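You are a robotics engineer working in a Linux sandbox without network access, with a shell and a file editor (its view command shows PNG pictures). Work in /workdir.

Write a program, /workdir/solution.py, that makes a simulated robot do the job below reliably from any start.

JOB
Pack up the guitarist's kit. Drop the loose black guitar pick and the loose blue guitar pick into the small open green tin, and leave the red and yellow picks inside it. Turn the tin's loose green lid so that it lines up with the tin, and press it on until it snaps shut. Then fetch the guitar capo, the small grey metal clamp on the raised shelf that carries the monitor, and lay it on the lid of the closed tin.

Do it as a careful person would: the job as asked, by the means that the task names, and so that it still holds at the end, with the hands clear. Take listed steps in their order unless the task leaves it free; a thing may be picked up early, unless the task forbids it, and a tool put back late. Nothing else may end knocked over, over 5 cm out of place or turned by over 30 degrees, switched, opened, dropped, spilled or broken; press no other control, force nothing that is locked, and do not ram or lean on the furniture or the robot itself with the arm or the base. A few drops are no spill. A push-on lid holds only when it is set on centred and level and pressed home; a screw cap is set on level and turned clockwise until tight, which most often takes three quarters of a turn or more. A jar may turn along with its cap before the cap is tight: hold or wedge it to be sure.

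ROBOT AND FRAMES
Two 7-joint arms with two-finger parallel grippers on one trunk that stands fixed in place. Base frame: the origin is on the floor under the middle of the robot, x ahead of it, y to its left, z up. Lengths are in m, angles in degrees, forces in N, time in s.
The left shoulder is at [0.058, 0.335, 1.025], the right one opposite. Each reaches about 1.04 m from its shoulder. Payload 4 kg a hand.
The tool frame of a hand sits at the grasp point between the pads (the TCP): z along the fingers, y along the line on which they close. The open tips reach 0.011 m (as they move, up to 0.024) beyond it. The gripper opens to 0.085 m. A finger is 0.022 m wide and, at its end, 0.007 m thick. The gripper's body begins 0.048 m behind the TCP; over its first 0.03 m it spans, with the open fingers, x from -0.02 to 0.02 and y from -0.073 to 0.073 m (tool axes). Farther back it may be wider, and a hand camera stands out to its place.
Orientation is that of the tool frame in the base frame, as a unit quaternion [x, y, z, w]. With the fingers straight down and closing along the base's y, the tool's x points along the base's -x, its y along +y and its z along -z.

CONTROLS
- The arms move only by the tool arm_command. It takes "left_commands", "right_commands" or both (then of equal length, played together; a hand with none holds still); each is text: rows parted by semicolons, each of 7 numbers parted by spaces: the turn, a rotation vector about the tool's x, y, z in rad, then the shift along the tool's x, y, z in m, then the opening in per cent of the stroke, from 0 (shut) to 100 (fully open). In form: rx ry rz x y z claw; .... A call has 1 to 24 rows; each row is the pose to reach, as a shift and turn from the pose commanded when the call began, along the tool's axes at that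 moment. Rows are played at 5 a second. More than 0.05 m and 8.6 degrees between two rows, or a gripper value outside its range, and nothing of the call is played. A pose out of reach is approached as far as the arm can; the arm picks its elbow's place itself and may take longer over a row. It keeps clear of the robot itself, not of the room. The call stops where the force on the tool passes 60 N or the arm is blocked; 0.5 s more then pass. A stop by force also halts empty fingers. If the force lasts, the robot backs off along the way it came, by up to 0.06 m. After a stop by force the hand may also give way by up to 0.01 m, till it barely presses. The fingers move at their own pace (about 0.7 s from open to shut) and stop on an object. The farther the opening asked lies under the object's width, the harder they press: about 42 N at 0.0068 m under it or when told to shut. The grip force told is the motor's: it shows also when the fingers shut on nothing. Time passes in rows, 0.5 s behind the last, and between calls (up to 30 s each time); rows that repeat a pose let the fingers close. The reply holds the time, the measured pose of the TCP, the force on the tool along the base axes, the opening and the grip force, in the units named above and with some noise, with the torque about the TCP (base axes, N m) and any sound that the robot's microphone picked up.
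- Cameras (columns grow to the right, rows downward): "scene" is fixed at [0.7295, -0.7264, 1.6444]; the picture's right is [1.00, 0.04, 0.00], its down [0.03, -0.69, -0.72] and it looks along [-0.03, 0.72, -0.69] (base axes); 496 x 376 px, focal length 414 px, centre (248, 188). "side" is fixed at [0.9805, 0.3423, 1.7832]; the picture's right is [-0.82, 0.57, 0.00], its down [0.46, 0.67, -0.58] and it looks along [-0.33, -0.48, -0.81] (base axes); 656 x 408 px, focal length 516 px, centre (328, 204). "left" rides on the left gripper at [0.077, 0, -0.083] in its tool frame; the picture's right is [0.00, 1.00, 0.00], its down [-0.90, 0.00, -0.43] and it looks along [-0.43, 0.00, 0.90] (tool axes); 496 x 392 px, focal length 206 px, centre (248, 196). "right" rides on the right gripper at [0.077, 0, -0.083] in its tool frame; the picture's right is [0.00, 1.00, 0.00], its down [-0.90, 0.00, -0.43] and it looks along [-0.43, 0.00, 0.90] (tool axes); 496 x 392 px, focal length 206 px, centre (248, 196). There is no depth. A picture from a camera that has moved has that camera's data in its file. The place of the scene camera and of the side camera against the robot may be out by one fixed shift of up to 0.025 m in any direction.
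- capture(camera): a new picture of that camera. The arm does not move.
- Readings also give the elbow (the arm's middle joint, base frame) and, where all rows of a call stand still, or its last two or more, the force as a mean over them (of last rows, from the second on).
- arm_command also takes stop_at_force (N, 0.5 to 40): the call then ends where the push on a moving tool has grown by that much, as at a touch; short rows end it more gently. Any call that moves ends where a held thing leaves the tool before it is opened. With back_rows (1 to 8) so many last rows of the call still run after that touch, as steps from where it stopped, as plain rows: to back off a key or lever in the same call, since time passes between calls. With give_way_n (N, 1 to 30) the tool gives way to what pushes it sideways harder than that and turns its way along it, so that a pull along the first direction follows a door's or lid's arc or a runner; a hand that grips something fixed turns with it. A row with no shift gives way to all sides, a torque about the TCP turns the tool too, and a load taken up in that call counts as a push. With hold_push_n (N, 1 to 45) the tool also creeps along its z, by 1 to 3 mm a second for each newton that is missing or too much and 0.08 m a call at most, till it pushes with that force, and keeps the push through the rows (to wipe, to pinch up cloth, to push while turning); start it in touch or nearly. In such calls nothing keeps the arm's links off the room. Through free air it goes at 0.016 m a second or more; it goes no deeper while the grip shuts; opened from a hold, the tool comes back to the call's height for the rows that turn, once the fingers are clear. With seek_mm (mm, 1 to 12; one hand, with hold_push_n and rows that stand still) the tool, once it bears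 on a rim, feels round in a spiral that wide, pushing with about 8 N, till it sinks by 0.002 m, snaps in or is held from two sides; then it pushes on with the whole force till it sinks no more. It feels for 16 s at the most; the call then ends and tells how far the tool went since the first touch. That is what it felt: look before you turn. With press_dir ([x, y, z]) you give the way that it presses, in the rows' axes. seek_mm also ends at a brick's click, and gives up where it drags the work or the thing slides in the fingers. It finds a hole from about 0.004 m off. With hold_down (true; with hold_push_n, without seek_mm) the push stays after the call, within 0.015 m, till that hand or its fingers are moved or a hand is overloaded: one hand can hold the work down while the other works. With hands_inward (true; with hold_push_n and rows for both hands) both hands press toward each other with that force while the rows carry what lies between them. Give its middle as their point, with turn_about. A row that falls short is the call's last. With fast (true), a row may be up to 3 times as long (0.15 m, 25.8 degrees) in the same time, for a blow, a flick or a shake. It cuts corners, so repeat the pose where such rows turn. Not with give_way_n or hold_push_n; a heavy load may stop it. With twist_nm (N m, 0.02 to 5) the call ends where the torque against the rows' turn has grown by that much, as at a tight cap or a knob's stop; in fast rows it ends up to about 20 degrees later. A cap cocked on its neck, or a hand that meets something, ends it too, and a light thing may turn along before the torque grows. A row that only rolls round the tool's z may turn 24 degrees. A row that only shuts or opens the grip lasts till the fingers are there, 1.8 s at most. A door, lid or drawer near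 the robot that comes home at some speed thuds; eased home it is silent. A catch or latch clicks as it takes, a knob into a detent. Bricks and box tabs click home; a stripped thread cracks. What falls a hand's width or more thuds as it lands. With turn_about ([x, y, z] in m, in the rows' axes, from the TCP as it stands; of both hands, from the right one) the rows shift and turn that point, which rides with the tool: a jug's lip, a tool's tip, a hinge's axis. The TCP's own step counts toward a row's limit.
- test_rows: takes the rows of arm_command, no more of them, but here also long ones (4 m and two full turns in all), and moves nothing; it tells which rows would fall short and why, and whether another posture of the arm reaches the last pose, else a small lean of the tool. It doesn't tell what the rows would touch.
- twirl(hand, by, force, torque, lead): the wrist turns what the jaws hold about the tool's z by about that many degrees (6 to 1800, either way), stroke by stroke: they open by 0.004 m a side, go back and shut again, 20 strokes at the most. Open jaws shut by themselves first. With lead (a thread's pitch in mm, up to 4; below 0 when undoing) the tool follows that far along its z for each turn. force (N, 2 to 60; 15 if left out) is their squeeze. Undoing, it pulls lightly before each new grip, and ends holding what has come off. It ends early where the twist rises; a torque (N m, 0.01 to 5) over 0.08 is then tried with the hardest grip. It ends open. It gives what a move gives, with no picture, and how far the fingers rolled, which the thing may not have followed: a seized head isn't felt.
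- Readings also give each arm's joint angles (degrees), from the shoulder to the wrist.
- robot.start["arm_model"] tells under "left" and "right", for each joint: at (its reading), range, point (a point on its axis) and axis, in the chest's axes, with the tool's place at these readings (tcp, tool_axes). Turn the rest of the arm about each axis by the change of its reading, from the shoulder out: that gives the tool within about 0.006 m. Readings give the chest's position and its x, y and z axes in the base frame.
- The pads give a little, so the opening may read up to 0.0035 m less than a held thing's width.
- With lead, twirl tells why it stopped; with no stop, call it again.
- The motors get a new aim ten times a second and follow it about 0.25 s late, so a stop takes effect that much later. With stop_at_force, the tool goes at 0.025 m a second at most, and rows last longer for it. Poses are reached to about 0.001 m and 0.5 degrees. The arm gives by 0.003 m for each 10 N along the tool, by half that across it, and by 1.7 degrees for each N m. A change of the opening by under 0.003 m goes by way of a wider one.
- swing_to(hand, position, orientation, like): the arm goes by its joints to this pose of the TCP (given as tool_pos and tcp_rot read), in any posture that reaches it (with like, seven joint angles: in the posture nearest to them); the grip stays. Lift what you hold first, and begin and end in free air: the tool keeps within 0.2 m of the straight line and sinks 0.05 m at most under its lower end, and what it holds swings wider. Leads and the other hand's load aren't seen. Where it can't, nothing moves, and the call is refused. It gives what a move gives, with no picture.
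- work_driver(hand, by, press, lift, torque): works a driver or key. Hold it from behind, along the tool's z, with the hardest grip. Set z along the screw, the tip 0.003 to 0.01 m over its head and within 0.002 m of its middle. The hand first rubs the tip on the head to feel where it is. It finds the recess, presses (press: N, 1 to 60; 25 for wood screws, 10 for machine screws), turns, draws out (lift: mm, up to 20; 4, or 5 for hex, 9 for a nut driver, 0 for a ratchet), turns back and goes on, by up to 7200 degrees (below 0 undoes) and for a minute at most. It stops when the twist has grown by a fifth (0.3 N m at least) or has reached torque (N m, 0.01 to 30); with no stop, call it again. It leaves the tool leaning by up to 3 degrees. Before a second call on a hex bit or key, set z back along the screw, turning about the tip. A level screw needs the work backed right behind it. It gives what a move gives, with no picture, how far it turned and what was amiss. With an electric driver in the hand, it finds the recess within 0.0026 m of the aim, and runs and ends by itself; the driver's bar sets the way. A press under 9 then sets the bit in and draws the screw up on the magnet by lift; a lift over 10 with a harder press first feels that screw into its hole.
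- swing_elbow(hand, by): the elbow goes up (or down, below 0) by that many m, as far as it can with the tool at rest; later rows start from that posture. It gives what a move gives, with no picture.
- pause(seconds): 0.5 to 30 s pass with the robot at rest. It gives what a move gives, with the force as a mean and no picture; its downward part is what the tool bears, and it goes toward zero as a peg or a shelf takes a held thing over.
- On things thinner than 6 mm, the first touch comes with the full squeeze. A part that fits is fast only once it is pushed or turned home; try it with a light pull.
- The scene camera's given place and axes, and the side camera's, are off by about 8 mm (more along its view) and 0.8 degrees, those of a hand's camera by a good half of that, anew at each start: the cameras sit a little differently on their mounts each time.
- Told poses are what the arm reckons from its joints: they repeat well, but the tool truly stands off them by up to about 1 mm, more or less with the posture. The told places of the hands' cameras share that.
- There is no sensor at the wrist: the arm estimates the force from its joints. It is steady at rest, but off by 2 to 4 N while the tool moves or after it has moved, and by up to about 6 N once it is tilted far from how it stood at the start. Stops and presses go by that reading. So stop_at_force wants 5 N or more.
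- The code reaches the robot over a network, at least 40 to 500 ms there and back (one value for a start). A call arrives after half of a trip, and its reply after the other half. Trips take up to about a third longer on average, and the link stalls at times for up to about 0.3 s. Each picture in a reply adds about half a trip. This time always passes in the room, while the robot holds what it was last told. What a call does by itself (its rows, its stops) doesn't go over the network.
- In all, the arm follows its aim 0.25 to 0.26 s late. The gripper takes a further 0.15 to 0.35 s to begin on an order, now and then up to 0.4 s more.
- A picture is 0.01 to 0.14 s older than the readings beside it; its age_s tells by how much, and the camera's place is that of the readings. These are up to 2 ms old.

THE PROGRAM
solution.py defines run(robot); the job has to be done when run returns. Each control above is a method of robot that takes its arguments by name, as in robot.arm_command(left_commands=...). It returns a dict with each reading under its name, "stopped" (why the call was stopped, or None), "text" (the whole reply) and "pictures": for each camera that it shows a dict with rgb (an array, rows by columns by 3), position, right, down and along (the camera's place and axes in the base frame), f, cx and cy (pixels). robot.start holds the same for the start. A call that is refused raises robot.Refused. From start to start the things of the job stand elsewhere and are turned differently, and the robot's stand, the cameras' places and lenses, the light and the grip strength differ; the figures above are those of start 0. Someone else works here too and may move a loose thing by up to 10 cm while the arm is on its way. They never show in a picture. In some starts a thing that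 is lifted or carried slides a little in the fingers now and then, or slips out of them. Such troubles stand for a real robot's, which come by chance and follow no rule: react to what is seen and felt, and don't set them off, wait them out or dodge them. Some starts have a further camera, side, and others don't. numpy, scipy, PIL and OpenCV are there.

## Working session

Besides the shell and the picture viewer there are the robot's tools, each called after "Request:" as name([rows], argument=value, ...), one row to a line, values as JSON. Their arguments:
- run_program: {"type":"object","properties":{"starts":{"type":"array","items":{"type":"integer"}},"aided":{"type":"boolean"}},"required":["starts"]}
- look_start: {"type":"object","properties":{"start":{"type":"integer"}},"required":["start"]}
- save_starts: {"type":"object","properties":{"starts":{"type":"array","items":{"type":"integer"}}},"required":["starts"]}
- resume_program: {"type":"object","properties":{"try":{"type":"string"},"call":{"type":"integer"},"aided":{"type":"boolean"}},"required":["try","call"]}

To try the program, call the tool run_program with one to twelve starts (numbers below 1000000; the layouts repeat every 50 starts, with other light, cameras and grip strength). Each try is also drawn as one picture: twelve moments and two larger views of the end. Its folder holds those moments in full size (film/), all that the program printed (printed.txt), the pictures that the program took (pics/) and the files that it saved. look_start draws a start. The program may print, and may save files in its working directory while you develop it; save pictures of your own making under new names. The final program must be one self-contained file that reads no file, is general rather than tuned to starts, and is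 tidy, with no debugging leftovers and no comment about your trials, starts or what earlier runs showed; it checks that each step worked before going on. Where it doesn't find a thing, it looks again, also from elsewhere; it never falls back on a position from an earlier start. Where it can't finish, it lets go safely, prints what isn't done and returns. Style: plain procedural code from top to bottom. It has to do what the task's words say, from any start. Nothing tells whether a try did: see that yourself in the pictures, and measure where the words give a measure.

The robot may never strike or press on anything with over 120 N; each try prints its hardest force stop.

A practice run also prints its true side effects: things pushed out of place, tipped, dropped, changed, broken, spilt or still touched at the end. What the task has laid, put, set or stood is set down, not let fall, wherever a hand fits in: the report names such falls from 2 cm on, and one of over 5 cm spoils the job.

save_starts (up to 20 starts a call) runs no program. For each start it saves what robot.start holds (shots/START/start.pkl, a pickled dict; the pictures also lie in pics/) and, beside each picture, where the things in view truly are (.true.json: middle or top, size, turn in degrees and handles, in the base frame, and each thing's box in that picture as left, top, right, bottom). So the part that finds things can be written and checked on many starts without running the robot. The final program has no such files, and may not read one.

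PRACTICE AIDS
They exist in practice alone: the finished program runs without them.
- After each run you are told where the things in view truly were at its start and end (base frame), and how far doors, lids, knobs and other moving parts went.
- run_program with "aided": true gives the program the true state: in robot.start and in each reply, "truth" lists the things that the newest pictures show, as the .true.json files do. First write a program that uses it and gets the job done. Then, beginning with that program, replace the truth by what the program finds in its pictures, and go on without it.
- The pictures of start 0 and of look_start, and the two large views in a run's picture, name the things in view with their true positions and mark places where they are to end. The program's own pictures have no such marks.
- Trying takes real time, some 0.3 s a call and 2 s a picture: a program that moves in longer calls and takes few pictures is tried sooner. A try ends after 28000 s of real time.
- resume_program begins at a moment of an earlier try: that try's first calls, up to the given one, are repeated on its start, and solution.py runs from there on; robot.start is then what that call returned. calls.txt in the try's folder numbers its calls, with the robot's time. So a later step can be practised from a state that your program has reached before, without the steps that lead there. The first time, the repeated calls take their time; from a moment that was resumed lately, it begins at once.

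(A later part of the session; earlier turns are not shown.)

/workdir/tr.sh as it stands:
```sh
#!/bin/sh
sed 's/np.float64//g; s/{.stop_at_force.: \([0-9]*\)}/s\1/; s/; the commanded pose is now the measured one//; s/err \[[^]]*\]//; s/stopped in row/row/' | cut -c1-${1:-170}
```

Request:
run_program(starts=[110,175,206,126,128,151,150,210,119,224,222,229], aided=true)

```text
start 110: the program ran to its end; ended at 211 s after 108 calls; force stops 0; side effects: capo tipped; picture: runs/056_start110/film.png
truly, at the start (base frame, m): guitar pick middle [0.813, -0.067, 0.821], turned 39.0 degrees; pick tin middle [0.557, 0.021, 0.83], turned 97.0 degrees; guitar pick middle [0.774, -0.011, 0.821], turned -168.0 degrees; guitar capo middle [0.988, -0.308, 0.987], turned -93.0 degrees; tin lid middle [0.63, 0.2, 0.824], turned -90.0 degrees; guitar pick middle [0.538, 0.02, 0.825], turned -173.0 degrees; guitar pick middle [0.574, 0.025, 0.825], turned -173.0 degrees
truly, at the end (base frame, m): guitar pick middle [0.562, 0.018, 0.826], turned 36.0 degrees; pick tin middle [0.562, 0.017, 0.83], turned 98.0 degrees; guitar pick middle [0.562, 0.018, 0.827], turned -144.0 degrees; guitar capo middle [0.559, 0.014, 0.854], turned 19.0 degrees; tin lid middle [0.562, 0.017, 0.839], turned -82.0 degrees; gel wrist rest middle [0.596, -0.61, 0.828]; pop filter middle [0.378, -0.865, 1.02], turned to -0.0 degrees (shut 0.0, open -60.0); keypad zero key middle [0.71, -0.472, 0.827], slid to -0.0 (shut 0.0, open 0.002); forward arrow key middle [0.71, -0.44, 0.827], slid to -0.0 (shut 0.0, open 0.002); down arrow key middle [0.71, -0.421, 0.827], slid to -0.0 (shut 0.0, open 0.002); back arrow key middle [0.71, -0.403, 0.827], slid to -0.0 (shut 0.0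, open 0.002); second ctrl key middle [0.71, -0.376, 0.827], slid to -0.0 (shut 0.0, open 0.002); keypad enter key middle [0.719, -0.517, 0.827], slid to -0.0 (shut 0.0, open 0.002); second fn key middle [0.71, -0.353, 0.827], slid to -0.0 (shut 0.0, open 0.002); up arrow key middle [0.728, -0.421, 0.827], slid to -0.0 (shut 0.0, open 0.002); menu key middle [0.71, -0.332, 0.827], slid to -0.0 (shut 0.0, open 0.002)
truly, parts that move: forward arrow key slides from 0 (shut) to 2 (open) mm: -0 at the start, -0 to -0 on the way, -0 at the end; keypad zero key slides from 0 (shut) to 2 (open) mm: -0 at the start, -0 to -0 on the way, -0 at the end; down arrow key slides from 0 (shut) to 2 (open) mm: -0 at the start, -0 to -0 on the way, -0 at the end; back arrow key slides from 0 (shut) to 2 (open) mm: -0 at the start, -0 to -0 on the way, -0 at the end; keypad dot key slides from 0 (shut) to 2 (open) mm: -0 at the start, -0 to -0 on the way, -0 at the end; second ctrl key slides from 0 (shut) to 2 (open) mm: -0 at the start, -0 to -0 on the way, -0 at the end; pop filter turns from 0 (shut) to -60 (open) degrees: -0 at the start, -0 to -0 on the way, -0 at the end; second fn key slides from 0 (shut) to 2 (open) mm: -0 at the start, -0 to -0 on the way, -0 at the end
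Done.

start 175: the program ran to its end; ended at 302 s after 130 calls; force stops 0; side effects: none; picture: runs/056_start175/film.png
truly, at the start (base frame, m): guitar pick middle [0.78, -0.031, 0.821], turned -59.0 degrees; pick tin middle [0.554, 0.026, 0.83], turned 108.0 degrees; guitar pick middle [0.692, 0.017, 0.821], turned -102.0 degrees; guitar capo middle [0.988, -0.308, 0.987], turned -93.0 degrees; tin lid middle [0.63, 0.2, 0.824], turned -90.0 degrees; guitar pick middle [0.535, 0.022, 0.825], turned -162.0 degrees; guitar pick middle [0.57, 0.033, 0.825], turned -162.0 degrees
truly, at the end (base frame, m): guitar pick middle [0.557, 0.021, 0.826], turned -30.0 degrees; pick tin middle [0.558, 0.024, 0.83], turned 109.0 degrees; guitar pick middle [0.583, 0.02, 0.826], turned -130.0 degrees; guitar capo middle [0.559, 0.029, 0.852], turned -39.0 degrees; tin lid middle [0.558, 0.024, 0.838], turned -71.0 degrees; gel wrist rest middle [0.596, -0.61, 0.828]; keypad zero key middle [0.71, -0.472, 0.827], slid to -0.0 (shut 0.0, open 0.002); pop filter middle [0.378, -0.865, 1.02], turned to -0.0 degrees (shut 0.0, open -60.0); forward arrow key middle [0.71, -0.44, 0.827], slid to -0.0 (shut 0.0, open 0.002); down arrow key middle [0.71, -0.421, 0.827], slid to -0.0 (shut 0.0, open 0.002); back arrow key middle [0.71, -0.403, 0.827], slid to -0.0 (shut 0.0, open 0.002); second ctrl key middle [0.71, -0.376, 0.827], slid to -0.0 (shut 0.0, open 0.002); keypad enter key middle [0.719, -0.517, 0.827], slid to -0.0 (shut 0.0, open 0.002); second fn key middle [0.71, -0.353, 0.827], slid to -0.0 (shut 0.0, open 0.002); up arrow key middle [0.728, -0.421, 0.827], slid to -0.0 (shut 0.0, open 0.002); menu key middle [0.71, -0.332, 0.827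], slid to -0.0 (shut 0.0, open 0.002)
truly, parts that move: forward arrow key slides from 0 (shut) to 2 (open) mm: -0 at the start, -0 to -0 on the way, -0 at the end; keypad zero key slides from 0 (shut) to 2 (open) mm: -0 at the start, -0 to -0 on the way, -0 at the end; down arrow key slides from 0 (shut) to 2 (open) mm: -0 at the start, -0 to -0 on the way, -0 at the end; back arrow key slides from 0 (shut) to 2 (open) mm: -0 at the start, -0 to -0 on the way, -0 at the end; keypad dot key slides from 0 (shut) to 2 (open) mm: -0 at the start, -0 to -0 on the way, -0 at the end; second ctrl key slides from 0 (shut) to 2 (open) mm: -0 at the start, -0 to -0 on the way, -0 at the end; pop filter turns from 0 (shut) to -60 (open) degrees: -0 at the start, -0 to -0 on the way, -0 at the end; second fn key slides from 0 (shut) to 2 (open) mm: -0 at the start, -0 to -0 on the way, -0 at the end
Done.

start 206: the program ran to its end; ended at 218 s after 113 calls; force stops 0; side effects: none; picture: runs/056_start206/film.png
truly, at the start (base frame, m): guitar pick middle [0.646, -0.012, 0.821], turned -169.0 degrees; pick tin middle [0.684, 0.073, 0.83], turned -24.0 degrees; guitar pick middle [0.756, 0.315, 0.821], turned -25.0 degrees; guitar capo middle [0.988, -0.308, 0.987], turned -93.0 degrees; tin lid middle [0.63, 0.2, 0.824], turned -90.0 degrees
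truly, at the end (base frame, m): guitar pick middle [0.69, 0.069, 0.826], turned -148.0 degrees; pick tin middle [0.691, 0.068, 0.83], turned -26.0 degrees; guitar pick middle [0.691, 0.068, 0.827], turned -23.0 degrees; guitar capo middle [0.692, 0.072, 0.852], turned -70.0 degrees; tin lid middle [0.691, 0.068, 0.838], turned -25.0 degrees; gel wrist rest middle [0.596, -0.61, 0.828]; pop filter middle [0.378, -0.865, 1.02], turned to -0.0 degrees (shut 0.0, open -60.0); keypad zero key middle [0.71, -0.472, 0.827], slid to -0.0 (shut 0.0, open 0.002); forward arrow key middle [0.71, -0.44, 0.827], slid to -0.0 (shut 0.0, open 0.002); down arrow key middle [0.71, -0.421, 0.827], slid to -0.0 (shut 0.0, open 0.002); back arrow key middle [0.71, -0.403, 0.827], slid to -0.0 (shut 0.0, open 0.002); second ctrl key middle [0.71, -0.376, 0.827], slid to -0.0 (shut 0.0, open 0.002); keypad enter key middle [0.719, -0.517, 0.827], slid to -0.0 (shut 0.0, open 0.002); second fn key middle [0.71, -0.353, 0.827], slid to -0.0 (shut 0.0, open 0.002); up arrow key middle [0.728, -0.421, 0.827], slid to -0.0 (shut 0.0, open 0.002); menu key middle [0.71, -0.332, 0.827], slid to -0.0 (shut 0.0, open 0.002)
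truly, parts that move: forward arrow key slides from 0 (shut) to 2 (open) mm: -0 at the start, -0 to -0 on the way, -0 at the end; keypad zero key slides from 0 (shut) to 2 (open) mm: -0 at the start, -0 to -0 on the way, -0 at the end; down arrow key slides from 0 (shut) to 2 (open) mm: -0 at the start, -0 to -0 on the way, -0 at the end; back arrow key slides from 0 (shut) to 2 (open) mm: -0 at the start, -0 to -0 on the way, -0 at the end; second ctrl key slides from 0 (shut) to 2 (open) mm: -0 at the start, -0 to -0 on the way, -0 at the end; pop filter turns from 0 (shut) to -60 (open) degrees: -0 at the start, -0 to -0 on the way, -0 at the end; second fn key slides from 0 (shut) to 2 (open) mm: -0 at the start, -0 to -0 on the way, -0 at the end; keypad enter key slides from 0 (shut) to 2 (open) mm: -0 at the start, -0 to -0 on the way, -0 at the end
Done.

start 126: the program ran to its end; ended at 223 s after 112 calls; force stops 0; side effects: none; picture: runs/056_start126/film.png
truly, at the start (base frame, m): guitar pick middle [0.509, -0.077, 0.821], turned -157.0 degrees; pick tin middle [0.695, 0.016, 0.83], turned -73.0 degrees; guitar pick middle [0.874, 0.02, 0.821], turned 147.0 degrees; guitar capo middle [0.988, -0.358, 0.987], turned -93.0 degrees; tin lid middle [0.63, 0.15, 0.824], turned -90.0 degrees
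truly, at the end (base frame, m): guitar pick middle [0.702, 0.01, 0.825], turned -150.0 degrees; pick tin middle [0.702, 0.011, 0.83], turned -72.0 degrees; guitar pick middle [0.7, 0.012, 0.826], turned 153.0 degrees; guitar capo middle [0.703, 0.013, 0.853], turned -50.0 degrees; tin lid middle [0.702, 0.011, 0.839], turned -72.0 degrees; gel wrist rest middle [0.596, -0.66, 0.828]; back arrow key middle [0.71, -0.453, 0.827], slid to -0.0 (shut 0.0, open 0.002); down arrow key middle [0.71, -0.471, 0.827], slid to -0.0 (shut 0.0, open 0.002); forward arrow key middle [0.71, -0.49, 0.827], slid to -0.0 (shut 0.0, open 0.002); second ctrl key middle [0.71, -0.426, 0.827], slid to -0.0 (shut 0.0, open 0.002); second fn key middle [0.71, -0.403, 0.827], slid to -0.0 (shut 0.0, open 0.002); keypad zero key middle [0.71, -0.522, 0.827], slid to -0.0 (shut 0.0, open 0.002); menu key middle [0.71, -0.382, 0.827], slid to -0.0 (shut 0.0, open 0.002); second alt key middle [0.71, -0.359, 0.827], slid to -0.0 (shut 0.0, open 0.002); up arrow key middle [0.728, -0.471, 0.827], slid to -0.0 (shut 0.0, open 0.002); second shift key middle [0.728, -0.414, 0.827], slid to -0.0 (shut 0.0, open 0.002)
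truly, parts that move: back arrow key slides from 0 (shut) to 2 (open) mm: -0 at the start, -0 to -0 on the way, -0 at the end; down arrow key slides from 0 (shut) to 2 (open) mm: -0 at the start, -0 to -0 on the way, -0 at the end; second ctrl key slides from 0 (shut) to 2 (open) mm: -0 at the start, -0 to -0 on the way, -0 at the end; forward arrow key slides from 0 (shut) to 2 (open) mm: -0 at the start, -0 to -0 on the way, -0 at the end; second fn key slides from 0 (shut) to 2 (open) mm: -0 at the start, -0 to -0 on the way, -0 at the end; menu key slides from 0 (shut) to 2 (open) mm: -0 at the start, -0 to -0 on the way, -0 at the end; keypad zero key slides from 0 (shut) to 2 (open) mm: -0 at the start, -0 to -0 on the way, -0 at the end; second alt key slides from 0 (shut) to 2 (open) mm: -0 at the start, -0 to -0 on the way, -0 at the end
Done.

start 128: the program ran to its end; ended at 334 s after 153 calls; force stops 0; side effects: none; picture: runs/056_start128/film.png
truly, at the start (base frame, m): guitar pick middle [0.539, 0.006, 0.821], turned -2.0 degrees; pick tin middle [0.687, -0.022, 0.83], turned -73.0 degrees; guitar pick middle [0.575, -0.093, 0.821], turned -16.0 degrees; guitar capo middle [0.988, -0.308, 0.987], turned -93.0 degrees; tin lid middle [0.63, 0.2, 0.824], turned -90.0 degrees
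truly, at the end (base frame, m): guitar pick middle [0.687, -0.024, 0.825], turned -28.0 degrees; pick tin middle [0.687, -0.025, 0.83], turned -73.0 degrees; guitar pick middle [0.687, -0.025, 0.826], turned -31.0 degrees; guitar capo middle [0.988, -0.308, 0.987], turned -93.0 degrees; tin lid middle [0.601, 0.07, 0.824], turned -81.0 degrees; gel wrist rest middle [0.596, -0.61, 0.828]; keypad zero key middle [0.71, -0.472, 0.827], slid to -0.0 (shut 0.0, open 0.002); pop filter middle [0.378, -0.865, 1.02], turned to -0.0 degrees (shut 0.0, open -60.0); back arrow key middle [0.71, -0.403, 0.827], slid to -0.0 (shut 0.0, open 0.002); second ctrl key middle [0.71, -0.376, 0.827], slid to -0.0 (shut 0.0, open 0.002); keypad enter key middle [0.719, -0.517, 0.827], slid to -0.0 (shut 0.0, open 0.002); second fn key middle [0.71, -0.353, 0.827], slid to -0.0 (shut 0.0, open 0.002); menu key middle [0.71, -0.332, 0.827], slid to -0.0 (shut 0.0, open 0.002); second shift key middle [0.728, -0.364, 0.827], slid to -0.0 (shut 0.0, open 0.002); second alt key middle [0.71, -0.309, 0.827], slid to -0.0 (shut 0.0, open 0.002); instant print middle [0.825, 0.472, 0.981], turned -86.0 degrees
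truly, parts that move: forward arrow key slides from 0 (shut) to 2 (open) mm: -0 at the start, -0 to -0 on the way, -0 at the end; keypad zero key slides from 0 (shut) to 2 (open) mm: -0 at the start, -0 to -0 on the way, -0 at the end; down arrow key slides from 0 (shut) to 2 (open) mm: -0 at the start, -0 to -0 on the way, -0 at the end; back arrow key slides from 0 (shut) to 2 (open) mm: -0 at the start, -0 to -0 on the way, -0 at the end; second ctrl key slides from 0 (shut) to 2 (open) mm: -0 at the start, -0 to -0 on the way, -0 at the end; pop filter turns from 0 (shut) to -60 (open) degrees: -0 at the start, -0 to -0 on the way, -0 at the end; second fn key slides from 0 (shut) to 2 (open) mm: -0 at the start, -0 to -0 on the way, -0 at the end; keypad enter key slides from 0 (shut) to 2 (open) mm: -0 at the start, -0 to -0 on the way, -0 at the end
The robot refused a call: row 1 steps farther than a row can; nothing moved
Not done: lid pressed on, capo on the lid

start 151: the program ran to its end; ended at 481 s after 274 calls; force stops 0; side effects: none; picture: runs/056_start151/film.png
truly, at the start (base frame, m): guitar pick middle [0.621, -0.009, 0.821], turned -82.0 degrees; pick tin middle [0.559, 0.043, 0.83], turned 155.0 degrees; guitar pick middle [0.757, 0.148, 0.821], turned 14.0 degrees; guitar capo middle [0.988, -0.308, 0.987], turned -93.0 degrees; tin lid middle [0.63, 0.2, 0.824], turned -90.0 degrees; guitar pick middle [0.565, 0.059, 0.825], turned -115.0 degrees; guitar pick middle [0.549, 0.026, 0.825], turned -115.0 degrees
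truly, at the end (base frame, m): guitar pick middle [0.559, 0.032, 0.826], turned -28.0 degrees; pick tin middle [0.561, 0.038, 0.83], turned 155.0 degrees; guitar pick middle [0.56, 0.038, 0.827], turned -29.0 degrees; guitar capo middle [0.565, 0.042, 0.852], turned -59.0 degrees; tin lid middle [0.561, 0.038, 0.838], turned 155.0 degrees; gel wrist rest middle [0.596, -0.61, 0.828]; pop filter middle [0.378, -0.865, 1.02], turned to -0.0 degrees (shut 0.0, open -60.0); down arrow key middle [0.71, -0.421, 0.827], slid to -0.0 (shut 0.0, open 0.002); back arrow key middle [0.71, -0.403, 0.827], slid to -0.0 (shut 0.0, open 0.002); second ctrl key middle [0.71, -0.376, 0.827], slid to -0.0 (shut 0.0, open 0.002); second fn key middle [0.71, -0.353, 0.827], slid to -0.0 (shut 0.0, open 0.002); up arrow key middle [0.728, -0.421, 0.827], slid to -0.0 (shut 0.0, open 0.002); menu key middle [0.71, -0.332, 0.827], slid to -0.0 (shut 0.0, open 0.002); second shift key middle [0.728, -0.364, 0.827], slid to -0.0 (shut 0.0, open 0.002); second alt key middle [0.71, -0.309, 0.827], slid to -0.0 (shut 0.0, open 0.002); instant print middle [0.825, 0.472, 0.981], turned -86.0 degrees
truly, parts that move: keypad zero key slides from 0 (shut) to 2 (open) mm: -0 at the start, -0 to -0 on the way, -0 at the end; down arrow key slides from 0 (shut) to 2 (open) mm: -0 at the start, -0 to -0 on the way, -0 at the end; back arrow key slides from 0 (shut) to 2 (open) mm: -0 at the start, -0 to -0 on the way, -0 at the end; second ctrl key slides from 0 (shut) to 2 (open) mm: -0 at the start, -0 to -0 on the way, -0 at the end; pop filter turns from 0 (shut) to -60 (open) degrees: -0 at the start, -0 to -0 on the way, -0 at the end; second fn key slides from 0 (shut) to 2 (open) mm: -0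 at the start, -0 to -0 on the way, -0 at the end; keypad enter key slides from 0 (shut) to 2 (open) mm: -0 at the start, -0 to -0 on the way, -0 at the end; up arrow key slides from 0 (shut) to 2 (open) mm: -0 at the start, -0 to -0 on the way, -0 at the end
Done.

start 150: the program ran to its end; ended at 211 s after 97 calls; force stops 0; side effects: none; picture: runs/056_start150/film.png
truly, at the start (base frame, m): guitar pick middle [0.654, 0.041, 0.821], turned -76.0 degrees; pick tin middle [0.542, 0.092, 0.83], turned 4.0 degrees; guitar pick middle [0.542, 0.0, 0.821], turned -122.0 degrees; guitar capo middle [0.988, -0.308, 0.987], turned -93.0 degrees; tin lid middle [0.63, 0.2, 0.824], turned -90.0 degrees; guitar pick middle [0.542, 0.111, 0.825], turned 94.0 degrees; guitar pick middle [0.545, 0.075, 0.825], turned 94.0 degrees
truly, at the end (base frame, m): guitar pick middle [0.546, 0.089, 0.826], turned -138.0 degrees; pick tin middle [0.548, 0.087, 0.83], turned 4.0 degrees; guitar pick middle [0.547, 0.088, 0.827], turned -139.0 degrees; guitar capo middle [0.548, 0.091, 0.852], turned -60.0 degrees; tin lid middle [0.548, 0.087, 0.838], turned -176.0 degrees; gel wrist rest middle [0.596, -0.61, 0.828]; keypad zero key middle [0.71, -0.472, 0.827], slid to -0.0 (shut 0.0, open 0.002); forward arrow key middle [0.71, -0.44, 0.827], slid to -0.0 (shut 0.0, open 0.002); pop filter middle [0.378, -0.865, 1.02], turned to -0.0 degrees (shut 0.0, open -60.0); keypad dot key middle [0.71, -0.499, 0.827], slid to -0.0 (shut 0.0, open 0.002); down arrow key middle [0.71, -0.421, 0.827], slid to -0.0 (shut 0.0, open 0.002); back arrow key middle [0.71, -0.403, 0.827], slid to -0.0 (shut 0.0, open 0.002); second ctrl key middle [0.71,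 -0.376, 0.827], slid to -0.0 (shut 0.0, open 0.002); keypad enter key middle [0.719, -0.517, 0.827], slid to -0.0 (shut 0.0, open 0.002); second fn key middle [0.71, -0.353, 0.827], slid to -0.0 (shut 0.0, open 0.002); keypad one key middle [0.728, -0.462, 0.827], slid to -0.0 (shut 0.0, open 0.002)
truly, parts that move: forward arrow key slides from 0 (shut) to 2 (open) mm: -0 at the start, -0 to -0 on the way, -0 at the end; keypad zero key slides from 0 (shut) to 2 (open) mm: -0 at the start, -0 to -0 on the way, -0 at the end; down arrow key slides from 0 (shut) to 2 (open) mm: -0 at the start, -0 to -0 on the way, -0 at the end; back arrow key slides from 0 (shut) to 2 (open) mm: -0 at the start, -0 to -0 on the way, -0 at the end; keypad dot key slides from 0 (shut) to 2 (open) mm: -0 at the start, -0 to -0 on the way, -0 at the end; second ctrl key slides from 0 (shut) to 2 (open) mm: -0 at the start, -0 to -0 on the way, -0 at the end; pop filter turns from 0 (shut) to -60 (open) degrees: -0 at the start, -0 to -0 on the way, -0 at the end; second fn key slides from 0 (shut) to 2 (open) mm: -0 at the start, -0 to -0 on the way, -0 at the end
Done.

start 210: the program ran to its end; ended at 189 s after 103 calls; force stops 0; side effects: none; picture: runs/056_start210/film.png
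truly, at the start (base frame, m): guitar pick middle [0.813, -0.067, 0.821], turned 39.0 degrees; pick tin middle [0.557, 0.021, 0.83], turned 97.0 degrees; guitar pick middle [0.774, -0.011, 0.821], turned -168.0 degrees; guitar capo middle [0.988, -0.308, 0.987], turned -93.0 degrees; tin lid middle [0.63, 0.2, 0.824], turned -90.0 degrees; guitar pick middle [0.538, 0.02, 0.825], turned -173.0 degrees; guitar pick middle [0.574, 0.025, 0.825], turned -173.0 degrees
truly, at the end (base frame, m): guitar pick middle [0.563, 0.019, 0.826], turned 38.0 degrees; pick tin middle [0.561, 0.019, 0.83], turned 99.0 degrees; guitar pick middle [0.563, 0.02, 0.827], turned -143.0 degrees; guitar capo middle [0.563, 0.022, 0.853], turned -39.0 degrees; tin lid middle [0.561, 0.019, 0.839], turned -81.0 degrees; gel wrist rest middle [0.596, -0.61, 0.828]; pop filter middle [0.378, -0.865, 1.02], turned to -0.0 degrees (shut 0.0, open -60.0); keypad zero key middle [0.71, -0.472, 0.827], slid to -0.0 (shut 0.0, open 0.002); down arrow key middle [0.71, -0.421, 0.827], slid to -0.0 (shut 0.0, open 0.002); back arrow key middle [0.71, -0.403, 0.827], slid to -0.0 (shut 0.0, open 0.002); second ctrl key middle [0.71, -0.376, 0.827], slid to -0.0 (shut 0.0, open 0.002); keypad enter key middle [0.719, -0.517, 0.827], slid to -0.0 (shut 0.0, open 0.002); second fn key middle [0.71, -0.353, 0.827], slid to -0.0 (shut 0.0, open 0.002); up arrow key middle [0.728, -0.421, 0.827], slid to -0.0 (shut 0.0, open 0.002); menu key middle [0.71, -0.332, 0.827], slid to -0.0 (shut 0.0, open 0.002); second shift key middle [0.728, -0.364, 0.827], slid to -0.0 (shut 0.0, open 0.002)
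truly, parts that move: forward arrow key slides from 0 (shut) to 2 (open) mm: -0 at the start, -0 to -0 on the way, -0 at the end; keypad zero key slides from 0 (shut) to 2 (open) mm: -0 at the start, -0 to -0 on the way, -0 at the end; down arrow key slides from 0 (shut) to 2 (open) mm: -0 at the start, -0 to -0 on the way, -0 at the end; back arrow key slides from 0 (shut) to 2 (open) mm: -0 at the start, -0 to -0 on the way, -0 at the end; keypad dot key slides from 0 (shut) to 2 (open) mm: -0 at the start, -0 to -0 on the way, -0 at the end; second ctrl key slides from 0 (shut) to 2 (open) mm: -0 at the start, -0 to -0 on the way, -0 at the end; pop filter turns from 0 (shut) to -60 (open) degrees: -0 at the start, -0 to -0 on the way, -0 at the end; second fn key slides from 0 (shut) to 2 (open) mm: -0 at the start, -0 to -0 on the way, -0 at the end
Done.

start 119: the program ran to its end; ended at 204 s after 103 calls; force stops 0; side effects: none; picture: runs/056_start119/film.png
truly, at the start (base frame, m): guitar pick middle [0.543, -0.126, 0.821], turned 87.0 degrees; pick tin middle [0.574, 0.046, 0.83], turned 3.0 degrees; guitar pick middle [0.685, 0.013, 0.821], turned -73.0 degrees; guitar capo middle [0.988, -0.358, 0.987], turned -93.0 degrees; tin lid middle [0.63, 0.15, 0.824], turned -90.0 degrees; guitar pick middle [0.575, 0.065, 0.825], turned 93.0 degrees; guitar pick middle [0.577, 0.029, 0.825], turned 93.0 degrees
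truly, at the end (base frame, m): guitar pick middle [0.582, 0.041, 0.825], turned 35.0 degrees; pick tin middle [0.582, 0.04, 0.83], turned 3.0 degrees; guitar pick middle [0.581, 0.04, 0.826], turned -30.0 degrees; guitar capo middle [0.586, 0.044, 0.853], turned -69.0 degrees; tin lid middle [0.582, 0.04, 0.839], turned -177.0 degrees; gel wrist rest middle [0.596, -0.66, 0.828]; back arrow key middle [0.71, -0.453, 0.827], slid to -0.0 (shut 0.0, open 0.002); down arrow key middle [0.71, -0.471, 0.827], slid to -0.0 (shut 0.0, open 0.002); forward arrow key middle [0.71, -0.49, 0.827], slid to -0.0 (shut 0.0, open 0.002); second ctrl key middle [0.71, -0.426, 0.827], slid to -0.0 (shut 0.0, open 0.002); second fn key middle [0.71, -0.403, 0.827], slid to -0.0 (shut 0.0, open 0.002); keypad zero key middle [0.71, -0.522, 0.827], slid to -0.0 (shut 0.0, open 0.002); menu key middle [0.71, -0.382, 0.827], slid to -0.0 (shut 0.0, open 0.002); second alt key middle [0.71, -0.359, 0.827], slid to -0.0 (shut 0.0, open 0.002); up arrow key middle [0.728, -0.471, 0.827], slid to -0.0 (shut 0.0, open 0.002); second shift key middle [0.728, -0.414, 0.827], slid to -0.0 (shut 0.0, open 0.002)
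truly, parts that move: back arrow key slides from 0 (shut) to 2 (open) mm: -0 at the start, -0 to -0 on the way, -0 at the end; down arrow key slides from 0 (shut) to 2 (open) mm: -0 at the start, -0 to -0 on the way, -0 at the end; second ctrl key slides from 0 (shut) to 2 (open) mm: -0 at the start, -0 to -0 on the way, -0 at the end; forward arrow key slides from 0 (shut) to 2 (open) mm: -0 at the start, -0 to -0 on the way, -0 at the end; second fn key slides from 0 (shut) to 2 (open) mm: -0 at the start, -0 to -0 on the way, -0 at the end; menu key slides from 0 (shut) to 2 (open) mm: -0 at the start, -0 to -0 on the way, -0 at the end; keypad zero key slides from 0 (shut) to 2 (open) mm: -0 at the start, -0 to -0 on the way, -0 at the end; second alt key slides from 0 (shut) to 2 (open) mm: -0 at the start, -0 to -0 on the way, -0 at the end
Done.

start 224: the program ran to its end; ended at 288 s after 147 calls; force stops 0; side effects: none; picture: runs/056_start224/film.png
truly, at the start (base frame, m): guitar pick middle [0.836, -0.016, 0.821], turned -77.0 degrees; pick tin middle [0.697, -0.025, 0.83], turned 172.0 degrees; guitar pick middle [0.788, 0.178, 0.821], turned -103.0 degrees; guitar capo middle [0.988, -0.358, 0.987], turned -93.0 degrees; tin lid middle [0.63, 0.15, 0.824], turned -90.0 degrees
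truly, at the end (base frame, m): guitar pick middle [0.699, -0.021, 0.825], turned -99.0 degrees; pick tin middle [0.704, -0.022, 0.83], turned 173.0 degrees; guitar pick middle [0.698, -0.015, 0.827], turned -142.0 degrees; guitar capo middle [0.706, -0.021, 0.852], turned -80.0 degrees; tin lid middle [0.704, -0.022, 0.838], turned -7.0 degrees; gel wrist rest middle [0.596, -0.66, 0.828]; keypad zero key middle [0.71, -0.522, 0.827], slid to -0.0 (shut 0.0, open 0.002); second shift key middle [0.728, -0.414, 0.827], slid to -0.0 (shut 0.0, open 0.002); comma key middle [0.728, -0.343, 0.827], slid to -0.0 (shut 0.0, open 0.002); instant print middle [0.825, 0.422, 0.981], turned -86.0 degrees; enter key middle [0.746, -0.419, 0.827], slid to -0.0 (shut 0.0, open 0.002); space key middle [0.71, -0.293, 0.827], slid to -0.0 (shut 0.0, open 0.002); letter m key middle [0.728, -0.325, 0.827], slid to -0.0 (shut 0.0, open 0.002)
truly, parts that move: back arrow key slides from 0 (shut) to 2 (open) mm: -0 at the start, -0 to -0 on the way, -0 at the end; down arrow key slides from 0 (shut) to 2 (open) mm: -0 at the start, -0 to -0 on the way, -0 at the end; second ctrl key slides from 0 (shut) to 2 (open) mm: -0 at the start, -0 to -0 on the way, -0 at the end; menu key slides from 0 (shut) to 2 (open) mm: -0 at the start, -0 to -0 on the way, -0 at the end; keypad zero key slides from 0 (shut) to 2 (open) mm: -0 at the start, -0 to -0 on the way, -0 at the end; second alt key slides from 0 (shut) to 2 (open) mm: -0 at the start, -0 to -0 on the way, -0 at the end; second shift key slides from 0 (shut) to 2 (open) mm: -0 at the start, -0 to -0 on the way, -0 at the end; keypad enter key slides from 0 (shut) to 2 (open) mm: -0 at the start, -0 to -0 on the way, -0 at the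 end
Done.

start 222: the program ran to its end; ended at 192 s after 89 calls; force stops 0; side effects: none; picture: runs/056_start222/film.png
truly, at the start (base frame, m): guitar pick middle [0.532, 0.124, 0.821], turned 70.0 degrees; pick tin middle [0.671, -0.014, 0.83], turned -31.0 degrees; guitar pick middle [0.592, 0.11, 0.821], turned -160.0 degrees; guitar capo middle [0.988, -0.308, 0.987], turned -93.0 degrees; tin lid middle [0.63, 0.2, 0.824], turned -90.0 degrees
truly, at the end (base frame, m): guitar pick middle [0.68, -0.015, 0.826], turned 25.0 degrees; pick tin middle [0.681, -0.016, 0.83], turned -34.0 degrees; guitar pick middle [0.681, -0.015, 0.827], turned -154.0 degrees; guitar capo middle [0.684, -0.013, 0.853], turned -70.0 degrees; tin lid middle [0.682, -0.015, 0.839], turned -34.0 degrees; gel wrist rest middle [0.596, -0.61, 0.828]; keypad zero key middle [0.71, -0.472, 0.827], slid to -0.0 (shut 0.0, open 0.002); pop filter middle [0.378, -0.865, 1.02], turned to -0.0 degrees (shut 0.0, open -60.0); keypad enter key middle [0.719, -0.517, 0.827], slid to -0.0 (shut 0.0, open 0.002); menu key middle [0.71, -0.332, 0.827], slid to -0.0 (shut 0.0, open 0.002); second shift key middle [0.728, -0.364, 0.827], slid to -0.0 (shut 0.0, open 0.002); second alt key middle [0.71, -0.309, 0.827], slid to -0.0 (shut 0.0, open 0.002); instant print middle [0.825, 0.472, 0.981], turned -86.0 degrees; slash key middle [0.728, -0.33, 0.827], slid to -0.0 (shut 0.0, open 0.002); enter key middle [0.746, -0.369, 0.827], slid to -0.0 (shut 0.0, open 0.002)
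truly, parts that move: forward arrow key slides from 0 (shut) to 2 (open) mm: -0 at the start, -0 to -0 on the way, -0 at the end; keypad zero key slides from 0 (shut) to 2 (open) mm: -0 at the start, -0 to -0 on the way, -0 at the end; keypad dot key slides from 0 (shut) to 2 (open) mm: -0 at the start, -0 to -0 on the way, -0 at the end; second ctrl key slides from 0 (shut) to 2 (open) mm: -0 at the start, -0 to -0 on the way, -0 at the end; pop filter turns from 0 (shut) to -60 (open) degrees: -0 at the start, -0 to -0 on the way, -0 at the end; keypad enter key slides from 0 (shut) to 2 (open) mm: -0 at the start, -0 to -0 on the way, -0 at the end; menu key slides from 0 (shut) to 2 (open) mm: -0 at the start, -0 to -0 on the way, -0 at the end; second shift key slides from 0 (shut) to 2 (open) mm: -0 at the start, -0 to -0 on the way, -0 at the end
Done.

start 229: the program ran to its end; ended at 219 s after 106 calls; force stops 0; side effects: none; picture: runs/056_start229/film.png
truly, at the start (base frame, m): guitar pick middle [0.516, 0.038, 0.821], turned -156.0 degrees; pick tin middle [0.602, 0.082, 0.83], turned 87.0 degrees; guitar pick middle [0.831, 0.098, 0.821], turned 140.0 degrees; guitar capo middle [0.988, -0.308, 0.987], turned -93.0 degrees; tin lid middle [0.63, 0.2, 0.824], turned -90.0 degrees; guitar pick middle [0.583, 0.085, 0.825], turned 177.0 degrees; guitar pick middle [0.619, 0.083, 0.825], turned 177.0 degrees
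truly, at the end (base frame, m): guitar pick middle [0.608, 0.081, 0.825], turned -143.0 degrees; pick tin middle [0.607, 0.08, 0.83], turned 88.0 degrees; guitar capo middle [0.607, 0.087, 0.853], turned -39.0 degrees; tin lid middle [0.607, 0.08, 0.839], turned -92.0 degrees; gel wrist rest middle [0.596, -0.61, 0.828]; keypad zero key middle [0.71, -0.472, 0.827], slid to -0.0 (shut 0.0, open 0.002); pop filter middle [0.378, -0.865, 1.02], turned to -0.0 degrees (shut 0.0, open -60.0); forward arrow key middle [0.71, -0.44, 0.827], slid to -0.0 (shut 0.0, open 0.002); keypad dot key middle [0.71, -0.499, 0.827], slid to -0.0 (shut 0.0, open 0.002); down arrow key middle [0.71, -0.421, 0.827], slid to -0.0 (shut 0.0, open 0.002); back arrow key middle [0.71, -0.403, 0.827], slid to -0.0 (shut 0.0, open 0.002); second ctrl key middle [0.71, -0.376, 0.827], slid to -0.0 (shut 0.0, open 0.002); keypad enter key middle [0.719, -0.517, 0.827], slid to -0.0 (shut 0.0, open 0.002); second fn key middle [0.71, -0.353, 0.827], slid to -0.0 (shut 0.0, open 0.002); keypad one key middle [0.728, -0.462, 0.827], slid to -0.0 (shut 0.0, open 0.002); keypad two key middle [0.728, -0.481, 0.827], slid to -0.0 (shut 0.0, open 0.002)
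truly, parts that move: forward arrow key slides from 0 (shut) to 2 (open) mm: -0 at the start, -0 to -0 on the way, -0 at the end; keypad zero key slides from 0 (shut) to 2 (open) mm: -0 at the start, -0 to -0 on the way, -0 at the end; down arrow key slides from 0 (shut) to 2 (open) mm: -0 at the start, -0 to -0 on the way, -0 at the end; back arrow key slides from 0 (shut) to 2 (open) mm: -0 at the start, -0 to -0 on the way, -0 at the end; keypad dot key slides from 0 (shut) to 2 (open) mm: -0 at the start, -0 to -0 on the way, -0 at the end; second ctrl key slides from 0 (shut) to 2 (open) mm: -0 at the start, -0 to -0 on the way, -0 at the end; pop filter turns from 0 (shut) to -60 (open) degrees: -0 at the start, -0 to -0 on the way, -0 at the end; second fn key slides from 0 (shut) to 2 (open) mm: -0 at the start, -0 to -0 on the way, -0 at the end
Done.
```

```bash
cd /workdir; ./sm.py '056*'; awk '/^LID/{f=1} f' runs/056_start128/trace.txt | ./tr.sh 200 | tail -32; echo; awk '/^CAPO/{f=1} f' runs/056_start110/trace.txt | ./tr.sh 190 | head -40
```

```text
056_start110 t=211 looks 25 pbla+ c+ pblu+ c+ L snap+ S:capo C laid- S:capo C laid+ | Done.
056_start119 t=192 looks 23 pbla+ c+ pblu- pblu+ c+ L snap+ S:capo C laid+ | Done.
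056_start126 t=220 looks 24 pbla+ c+ pblu- pblu- pblu+ c+ L snap+ S:capo C C laid+ | Done.
056_start128 t=316 looks 33 pbla+ c- S:black S:black S:black S:black S:black S:black pbla+ c+ pblu+ c+ L | Not done: lid pressed on, capo on the lid
056_start150 t=205 looks 20 pbla+ c- pblu+ c+ L snap+ S:capo C laid+ | Done.
056_start151 t=477 looks 45 pbla- pbla- pbla- pbla- pbla- pbla+ c- pbla+ c- pbla- pbla- S:black pbla- pbla- pbla- pbla- pbla- pbla- pbla- pbla- pbla+ c+ pblu- pblu+ c+ L snap+ S:capo C laid+ | Done.
056_start175 t=297 looks 25 pbla+ c- pbla+ c+ pblu- pblu+ c- L snap+ S:capo C laid+ | Done.
056_start206 t=214 looks 22 pbla+ c+ pblu- pblu- pblu+ c+ L snap+ S:capo C laid+ | Done.
056_start210 t=185 looks 22 pbla- pbla+ c+ pblu+ c+ L snap+ S:capo C laid+ | Done.
056_start222 t=192 looks 20 pbla+ c+ pblu+ c+ L snap+ S:capo C laid+ | Done.
056_start224 t=282 looks 27 pbla- pbla- pbla+ c+ pblu- pblu- pblu- pblu+ c+ L snap+ S:capo C laid+ | Done.
056_start229 t=215 looks 23 pbla+ c+ pblu+ c- pblu+ c- L snap+ S:capo C laid+ | Done.
  l t=286 [0.6324 0.2009 0.8749] 0 12  F [0.5, -1.2, -0.7] g 0.0852 0.0    J [52, 77, 102, 86, 96, -93, -143]
LOOK 31 left inspect
   saw lid [ 0.6306  0.2004  0.828  -0.1562] off [0.6 0.4] z 1.0 turn -0.2 tilt 0
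  l t=288 [0.6287 0.2002 0.8549] -0 12  F [0.5, -0.3, -0.9] g 0.0784 0.0   s8 J [52, 79, 101, 89, 94, -92, -142]
  l t=290 [0.6287 0.2002 0.8399] -0 12  F [2.1, 0.5, -1.0] g 0.0784 0.1   s5 J [53, 80, 100, 89, 93, -91, -142]
  l t=292 [0.6287 0.2002 0.8399] -0 12  F [2.1, 0.2, -0.7] g 0.066 34.4    J [53, 80, 100, 89, 93, -91, -142]
  l t=293 [0.6287 0.2002 0.8739] -0 12  F [1.4, 0.2, -0.5] g 0.066 34.7    J [52, 77, 102, 88, 95, -93, -143]
  l t=295 [ 0.5909 -0.0552  0.8739] 17 12  F [0.6, 0.2, -1.3] g 0.066 34.3    J [64, 80, 106, 76, 95, -96, -175]
ASTRAY
  l t=296 [ 0.5909 -0.0552  0.8739] 17 12  F [0.6, -0.5, -1.2] g 0.066 34.6    J [64, 80, 106, 77, 95, -96, -175]
ASTRAY
  l t=297 [ 0.5909 -0.0552  0.8739] 17 12  F [0.5, -0.5, -1.2] g 0.066 34.3    J [65, 80, 106, 77, 95, -96, -176]
ASTRAY
  l t=298 [ 0.5909 -0.0552  0.8739] 17 12  F [0.7, -0.4, -1.2] g 0.066 33.8    J [65, 80, 106, 77, 95, -96, -176]
ASTRAY
LOOK 32 left bring_lid
   saw lid [0.605  0.0426 0.8607 9.4435] off [ 0.  -0.4] z -1.3 turn -0.6 tilt 0
  l t=300 [ 0.6809 -0.0232  0.8704] 17 12  F [0.6, 0.0, -0.8] g 0.066 33.8    J [65, 81, 107, 77, 94, -96, -175]
ASTRAY
  l t=301 [ 0.6809 -0.0232  0.8704] 17 12  F [0.9, -0.5, -0.6] g 0.066 34.5    J [65, 81, 106, 76, 94, -96, -175]
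ASTRAY
  l t=302 [ 0.6809 -0.0232  0.8704] 17 12  F [0.8, -0.7, -0.6] g 0.066 34.9    J [65, 81, 106, 76, 94, -96, -175]
ASTRAY
  l t=303 [ 0.6809 -0.0232  0.8704] 17 12  F [0.6, -0.5, -0.7] g 0.066 34.6    J [65, 81, 106, 76, 94, -96, -175]
ASTRAY
  l t=304 [0.6   0.07  0.873] 9 12  F [0.6, 0.0, -0.1] g 0.066 34.6    J [64, 81, 106, 81, 95, -96, -170]
  l t=308 [0.6  0.07 0.82] 9 12  F [1.1, 0.7, -0.5] g 0.066 34.2 TOUCH  s5 J [65, 84, 104, 83, 93, -93, -169]
  l t=310 [0.6001 0.07   0.8394] 9 12  F [1.3, 0.7, -0.8] g 0.0819 0.0    J [65, 84, 104, 83, 93, -93, -169]
  l t=311 [0.6001 0.07   0.89  ] 9 12  F [0.6, -0.7, -1.7] g 0.0819 0.1    J [64, 79, 107, 80, 96, -97, -170]
  l t=312 [0.6001 0.07   0.9   ] 9 12  F [0.2, -0.6, -1.5] g 0.0819 0.0    J [64, 78, 107, 79, 97, -97, -171]
  l t=316 [0.4  0.46 1.1 ] 0 15  F [-0.3, -0.9, 0.0] g 0.0819 0.0    J [47, 37, 122, 102, 135, -95, -105]
UNWIND left None [-17.5  -3.1   8.7 101.6  -6.4  68.   27.8]

CAPO [ 0.9876 -0.3106  0.991  -3.75  ] ('right', 0, 55)
  r t=150 [ 0.9465 -0.3079  1.0251] -4 55  F [-4.5, -3.6, 1.4] g 0.085 0.0    J [4, 52, 2, 53, 11, 21, -16]
LOOK 17 right take_capo
   saw capo [  0.9872  -0.3098   0.991  357.4375] off [-0.8 -1.8] z -9.0 turn 0.4 tilt 2
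  r t=153 [ 0.9599 -0.3083  1.0171] -3 55  F [-4.0, -5.0, 1.9] g 0.085 0.0   s8 J [3, 54, 1, 49, 11, 22, -14]
  r t=155 [ 0.9599 -0.3083  0.9951] -3 55  F [-2.1, -2.9, 4.7] g 0.085 0.1   s5 J [3, 56, 1, 51, 11, 19, -14]
  r t=157 [ 0.9599 -0.3083  0.9951] -3 55  F [-3.3, -3.4, 4.4] g 0.0741 43.6    J [3, 56, 1, 51, 11, 19, -14]
  r t=158 [ 0.9599 -0.3083  1.0071] -3 55  F [-2.8, -2.6, -0.8] g 0.0741 43.8    J [3, 55, 1, 50, 11, 20, -14]
  r t=161 [ 0.84   -0.3083  1.0071] 0 55  F [-3.6, -3.3, 3.1] g 0.0554 0.1 row 6 (right hand): the held thing left the tool ['heard: click, click, click, click']  J [4, 39, 3, 84, 12, 2, -14
LAID False
  r t=163 [ 0.84   -0.3077  1.0058] 0 55  F [-3.4, -3.4, 2.4] g 0.0714 0.0    J [4, 39, 3, 84, 12, 2, -14]
SEARCH capo [ 0.8401 -0.3076  1.0061]
  r t=164 [ 0.84 -0.3   1.06] 0 55  F [-3.1, -4.4, 1.4] g 0.085 0.1    J [4, 35, 1, 80, 12, 10, -13]
LOOK 18 right search_capo
  r t=167 [ 0.87 -0.16  1.06] 0 55  F [-3.1, -1.8, 1.8] g 0.085 0.1    J [25, 43, 17, 66, 11, 19, -27]
LOOK 19 right search_capo
  r t=170 [ 0.88 -0.38  1.06] -0 55  F [-2.5, -2.6, 3.3] g 0.085 0.1    J [-11, 41, -11, 69, 8, 15, -1]
LOOK 20 right search_capo
  r t=173 [ 0.72  -0.34   0.955] -10 35  F [-1.7, -3.4, 0.9] g 0.085 0.1    J [7, 32, 7, 92, 9, 22, -19]
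LOOK 21 right lookouts
   saw capo [  0.7364  -0.2974   0.845  252.9375] off [ 1.4 -3.4] z -15.0 turn -176.1 tilt 160
CAPO [  0.7364  -0.2974   0.845  252.9375] ('right', 90, 20)
  r t=180 [ 0.7258 -0.2915  0.89  ] -17 20  F [-3.7, -0.3, 1.5] g 0.085 0.1    J [11, 44, 8, 75, 4, 43, -26]
  r t=181 [ 0.7258 -0.2915  0.8845] -17 20  F [-2.0, -2.3, -0.1] g 0.085 0.1    J [11, 44, 8, 75, 4, 43, -26]
LOOK 22 right take_capo
   saw capo [  0.7394  -0.2954   0.845  249.3125] off [ 4.4 -1.4] z -15.0 turn -179.7 tilt 160
  r t=184 [ 0.7433 -0.2937  0.8765] -21 20  F [-3.6, -2.2, 1.4] g 0.085 0.1   s8 J [12, 47, 9, 70, 3, 45, -29]
  r t=186 [ 0.7433 -0.2937  0.8545] -21 20  F [0.4, -0.6, 0.9] g 0.085 0.0   s5 J [12, 49, 9, 72, 3, 42, -30]
  r t=188 [ 0.7433 -0.2937  0.8545] -21 20  F [-0.4, 0.1, 0.8] g 0.0511 43.2    J [12, 49, 9, 72, 3, 42, -30]
  r t=190 [ 0.7433 -0.2937  0.8665] -21 20  F [-1.9, -1.9, -0.2] g 0.0511 43.7    J [12, 48, 9, 71, 3, 44, -30]
  r t=191 [ 0.7433 -0.2937  0.8955] -21 20  F [-1.7, -0.6, -1.9] g 0.0511 43.6    J [12, 46, 9, 69, 3, 48, -29]
  r t=194 [ 0.54   -0.2     0.8955] -5 20  F [-2.2, 0.8, 0.0] g 0.0511 43.9    J [26, 25, 8, 110, 10, 28, -32]
  r t=197 [ 0.4687 -0.0143  0.8955] 20 20  F [-1.0, -1.8, 2.3] g 0.0511 44.5    J [43, 27, 2, 107, 14, 29, -33]
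LOOK 23 right bring_capo
   saw closed tin [0.5624 0.0166 0.842  7.6562] off [ 0.4 -0.4] z -1.0 turn -0.3 tilt 0
  r t=199 [0.5645 0.02   0.8955] 20 20  F [-3.6, -0.7, 2.5] g 0.0511 43.9    J [36, 37, -3, 87, 13, 37, -27]
  r t=202 [0.5645 0.02   0.8615] 20 20  F [-2.6, -0.5, 1.6] g 0.0511 43.8 TOUCH  s5 J [36, 39, -2, 89, 14, 34, -28]
LAID True
  r t=204 [0.5658 0.0201 0.869 ] 20 20  F [-2.5, -1.4, 2.1] g 0.0675 0.0    J [36, 39, -2, 89, 14, 34, -28]
  r t=205 [0.5658 0.0201 0.89  ] 20 20  F [-2.2, -0.2, -0.4] g 0.0675 0.1    J [36, 37, -3, 88, 13, 37, -27]
```

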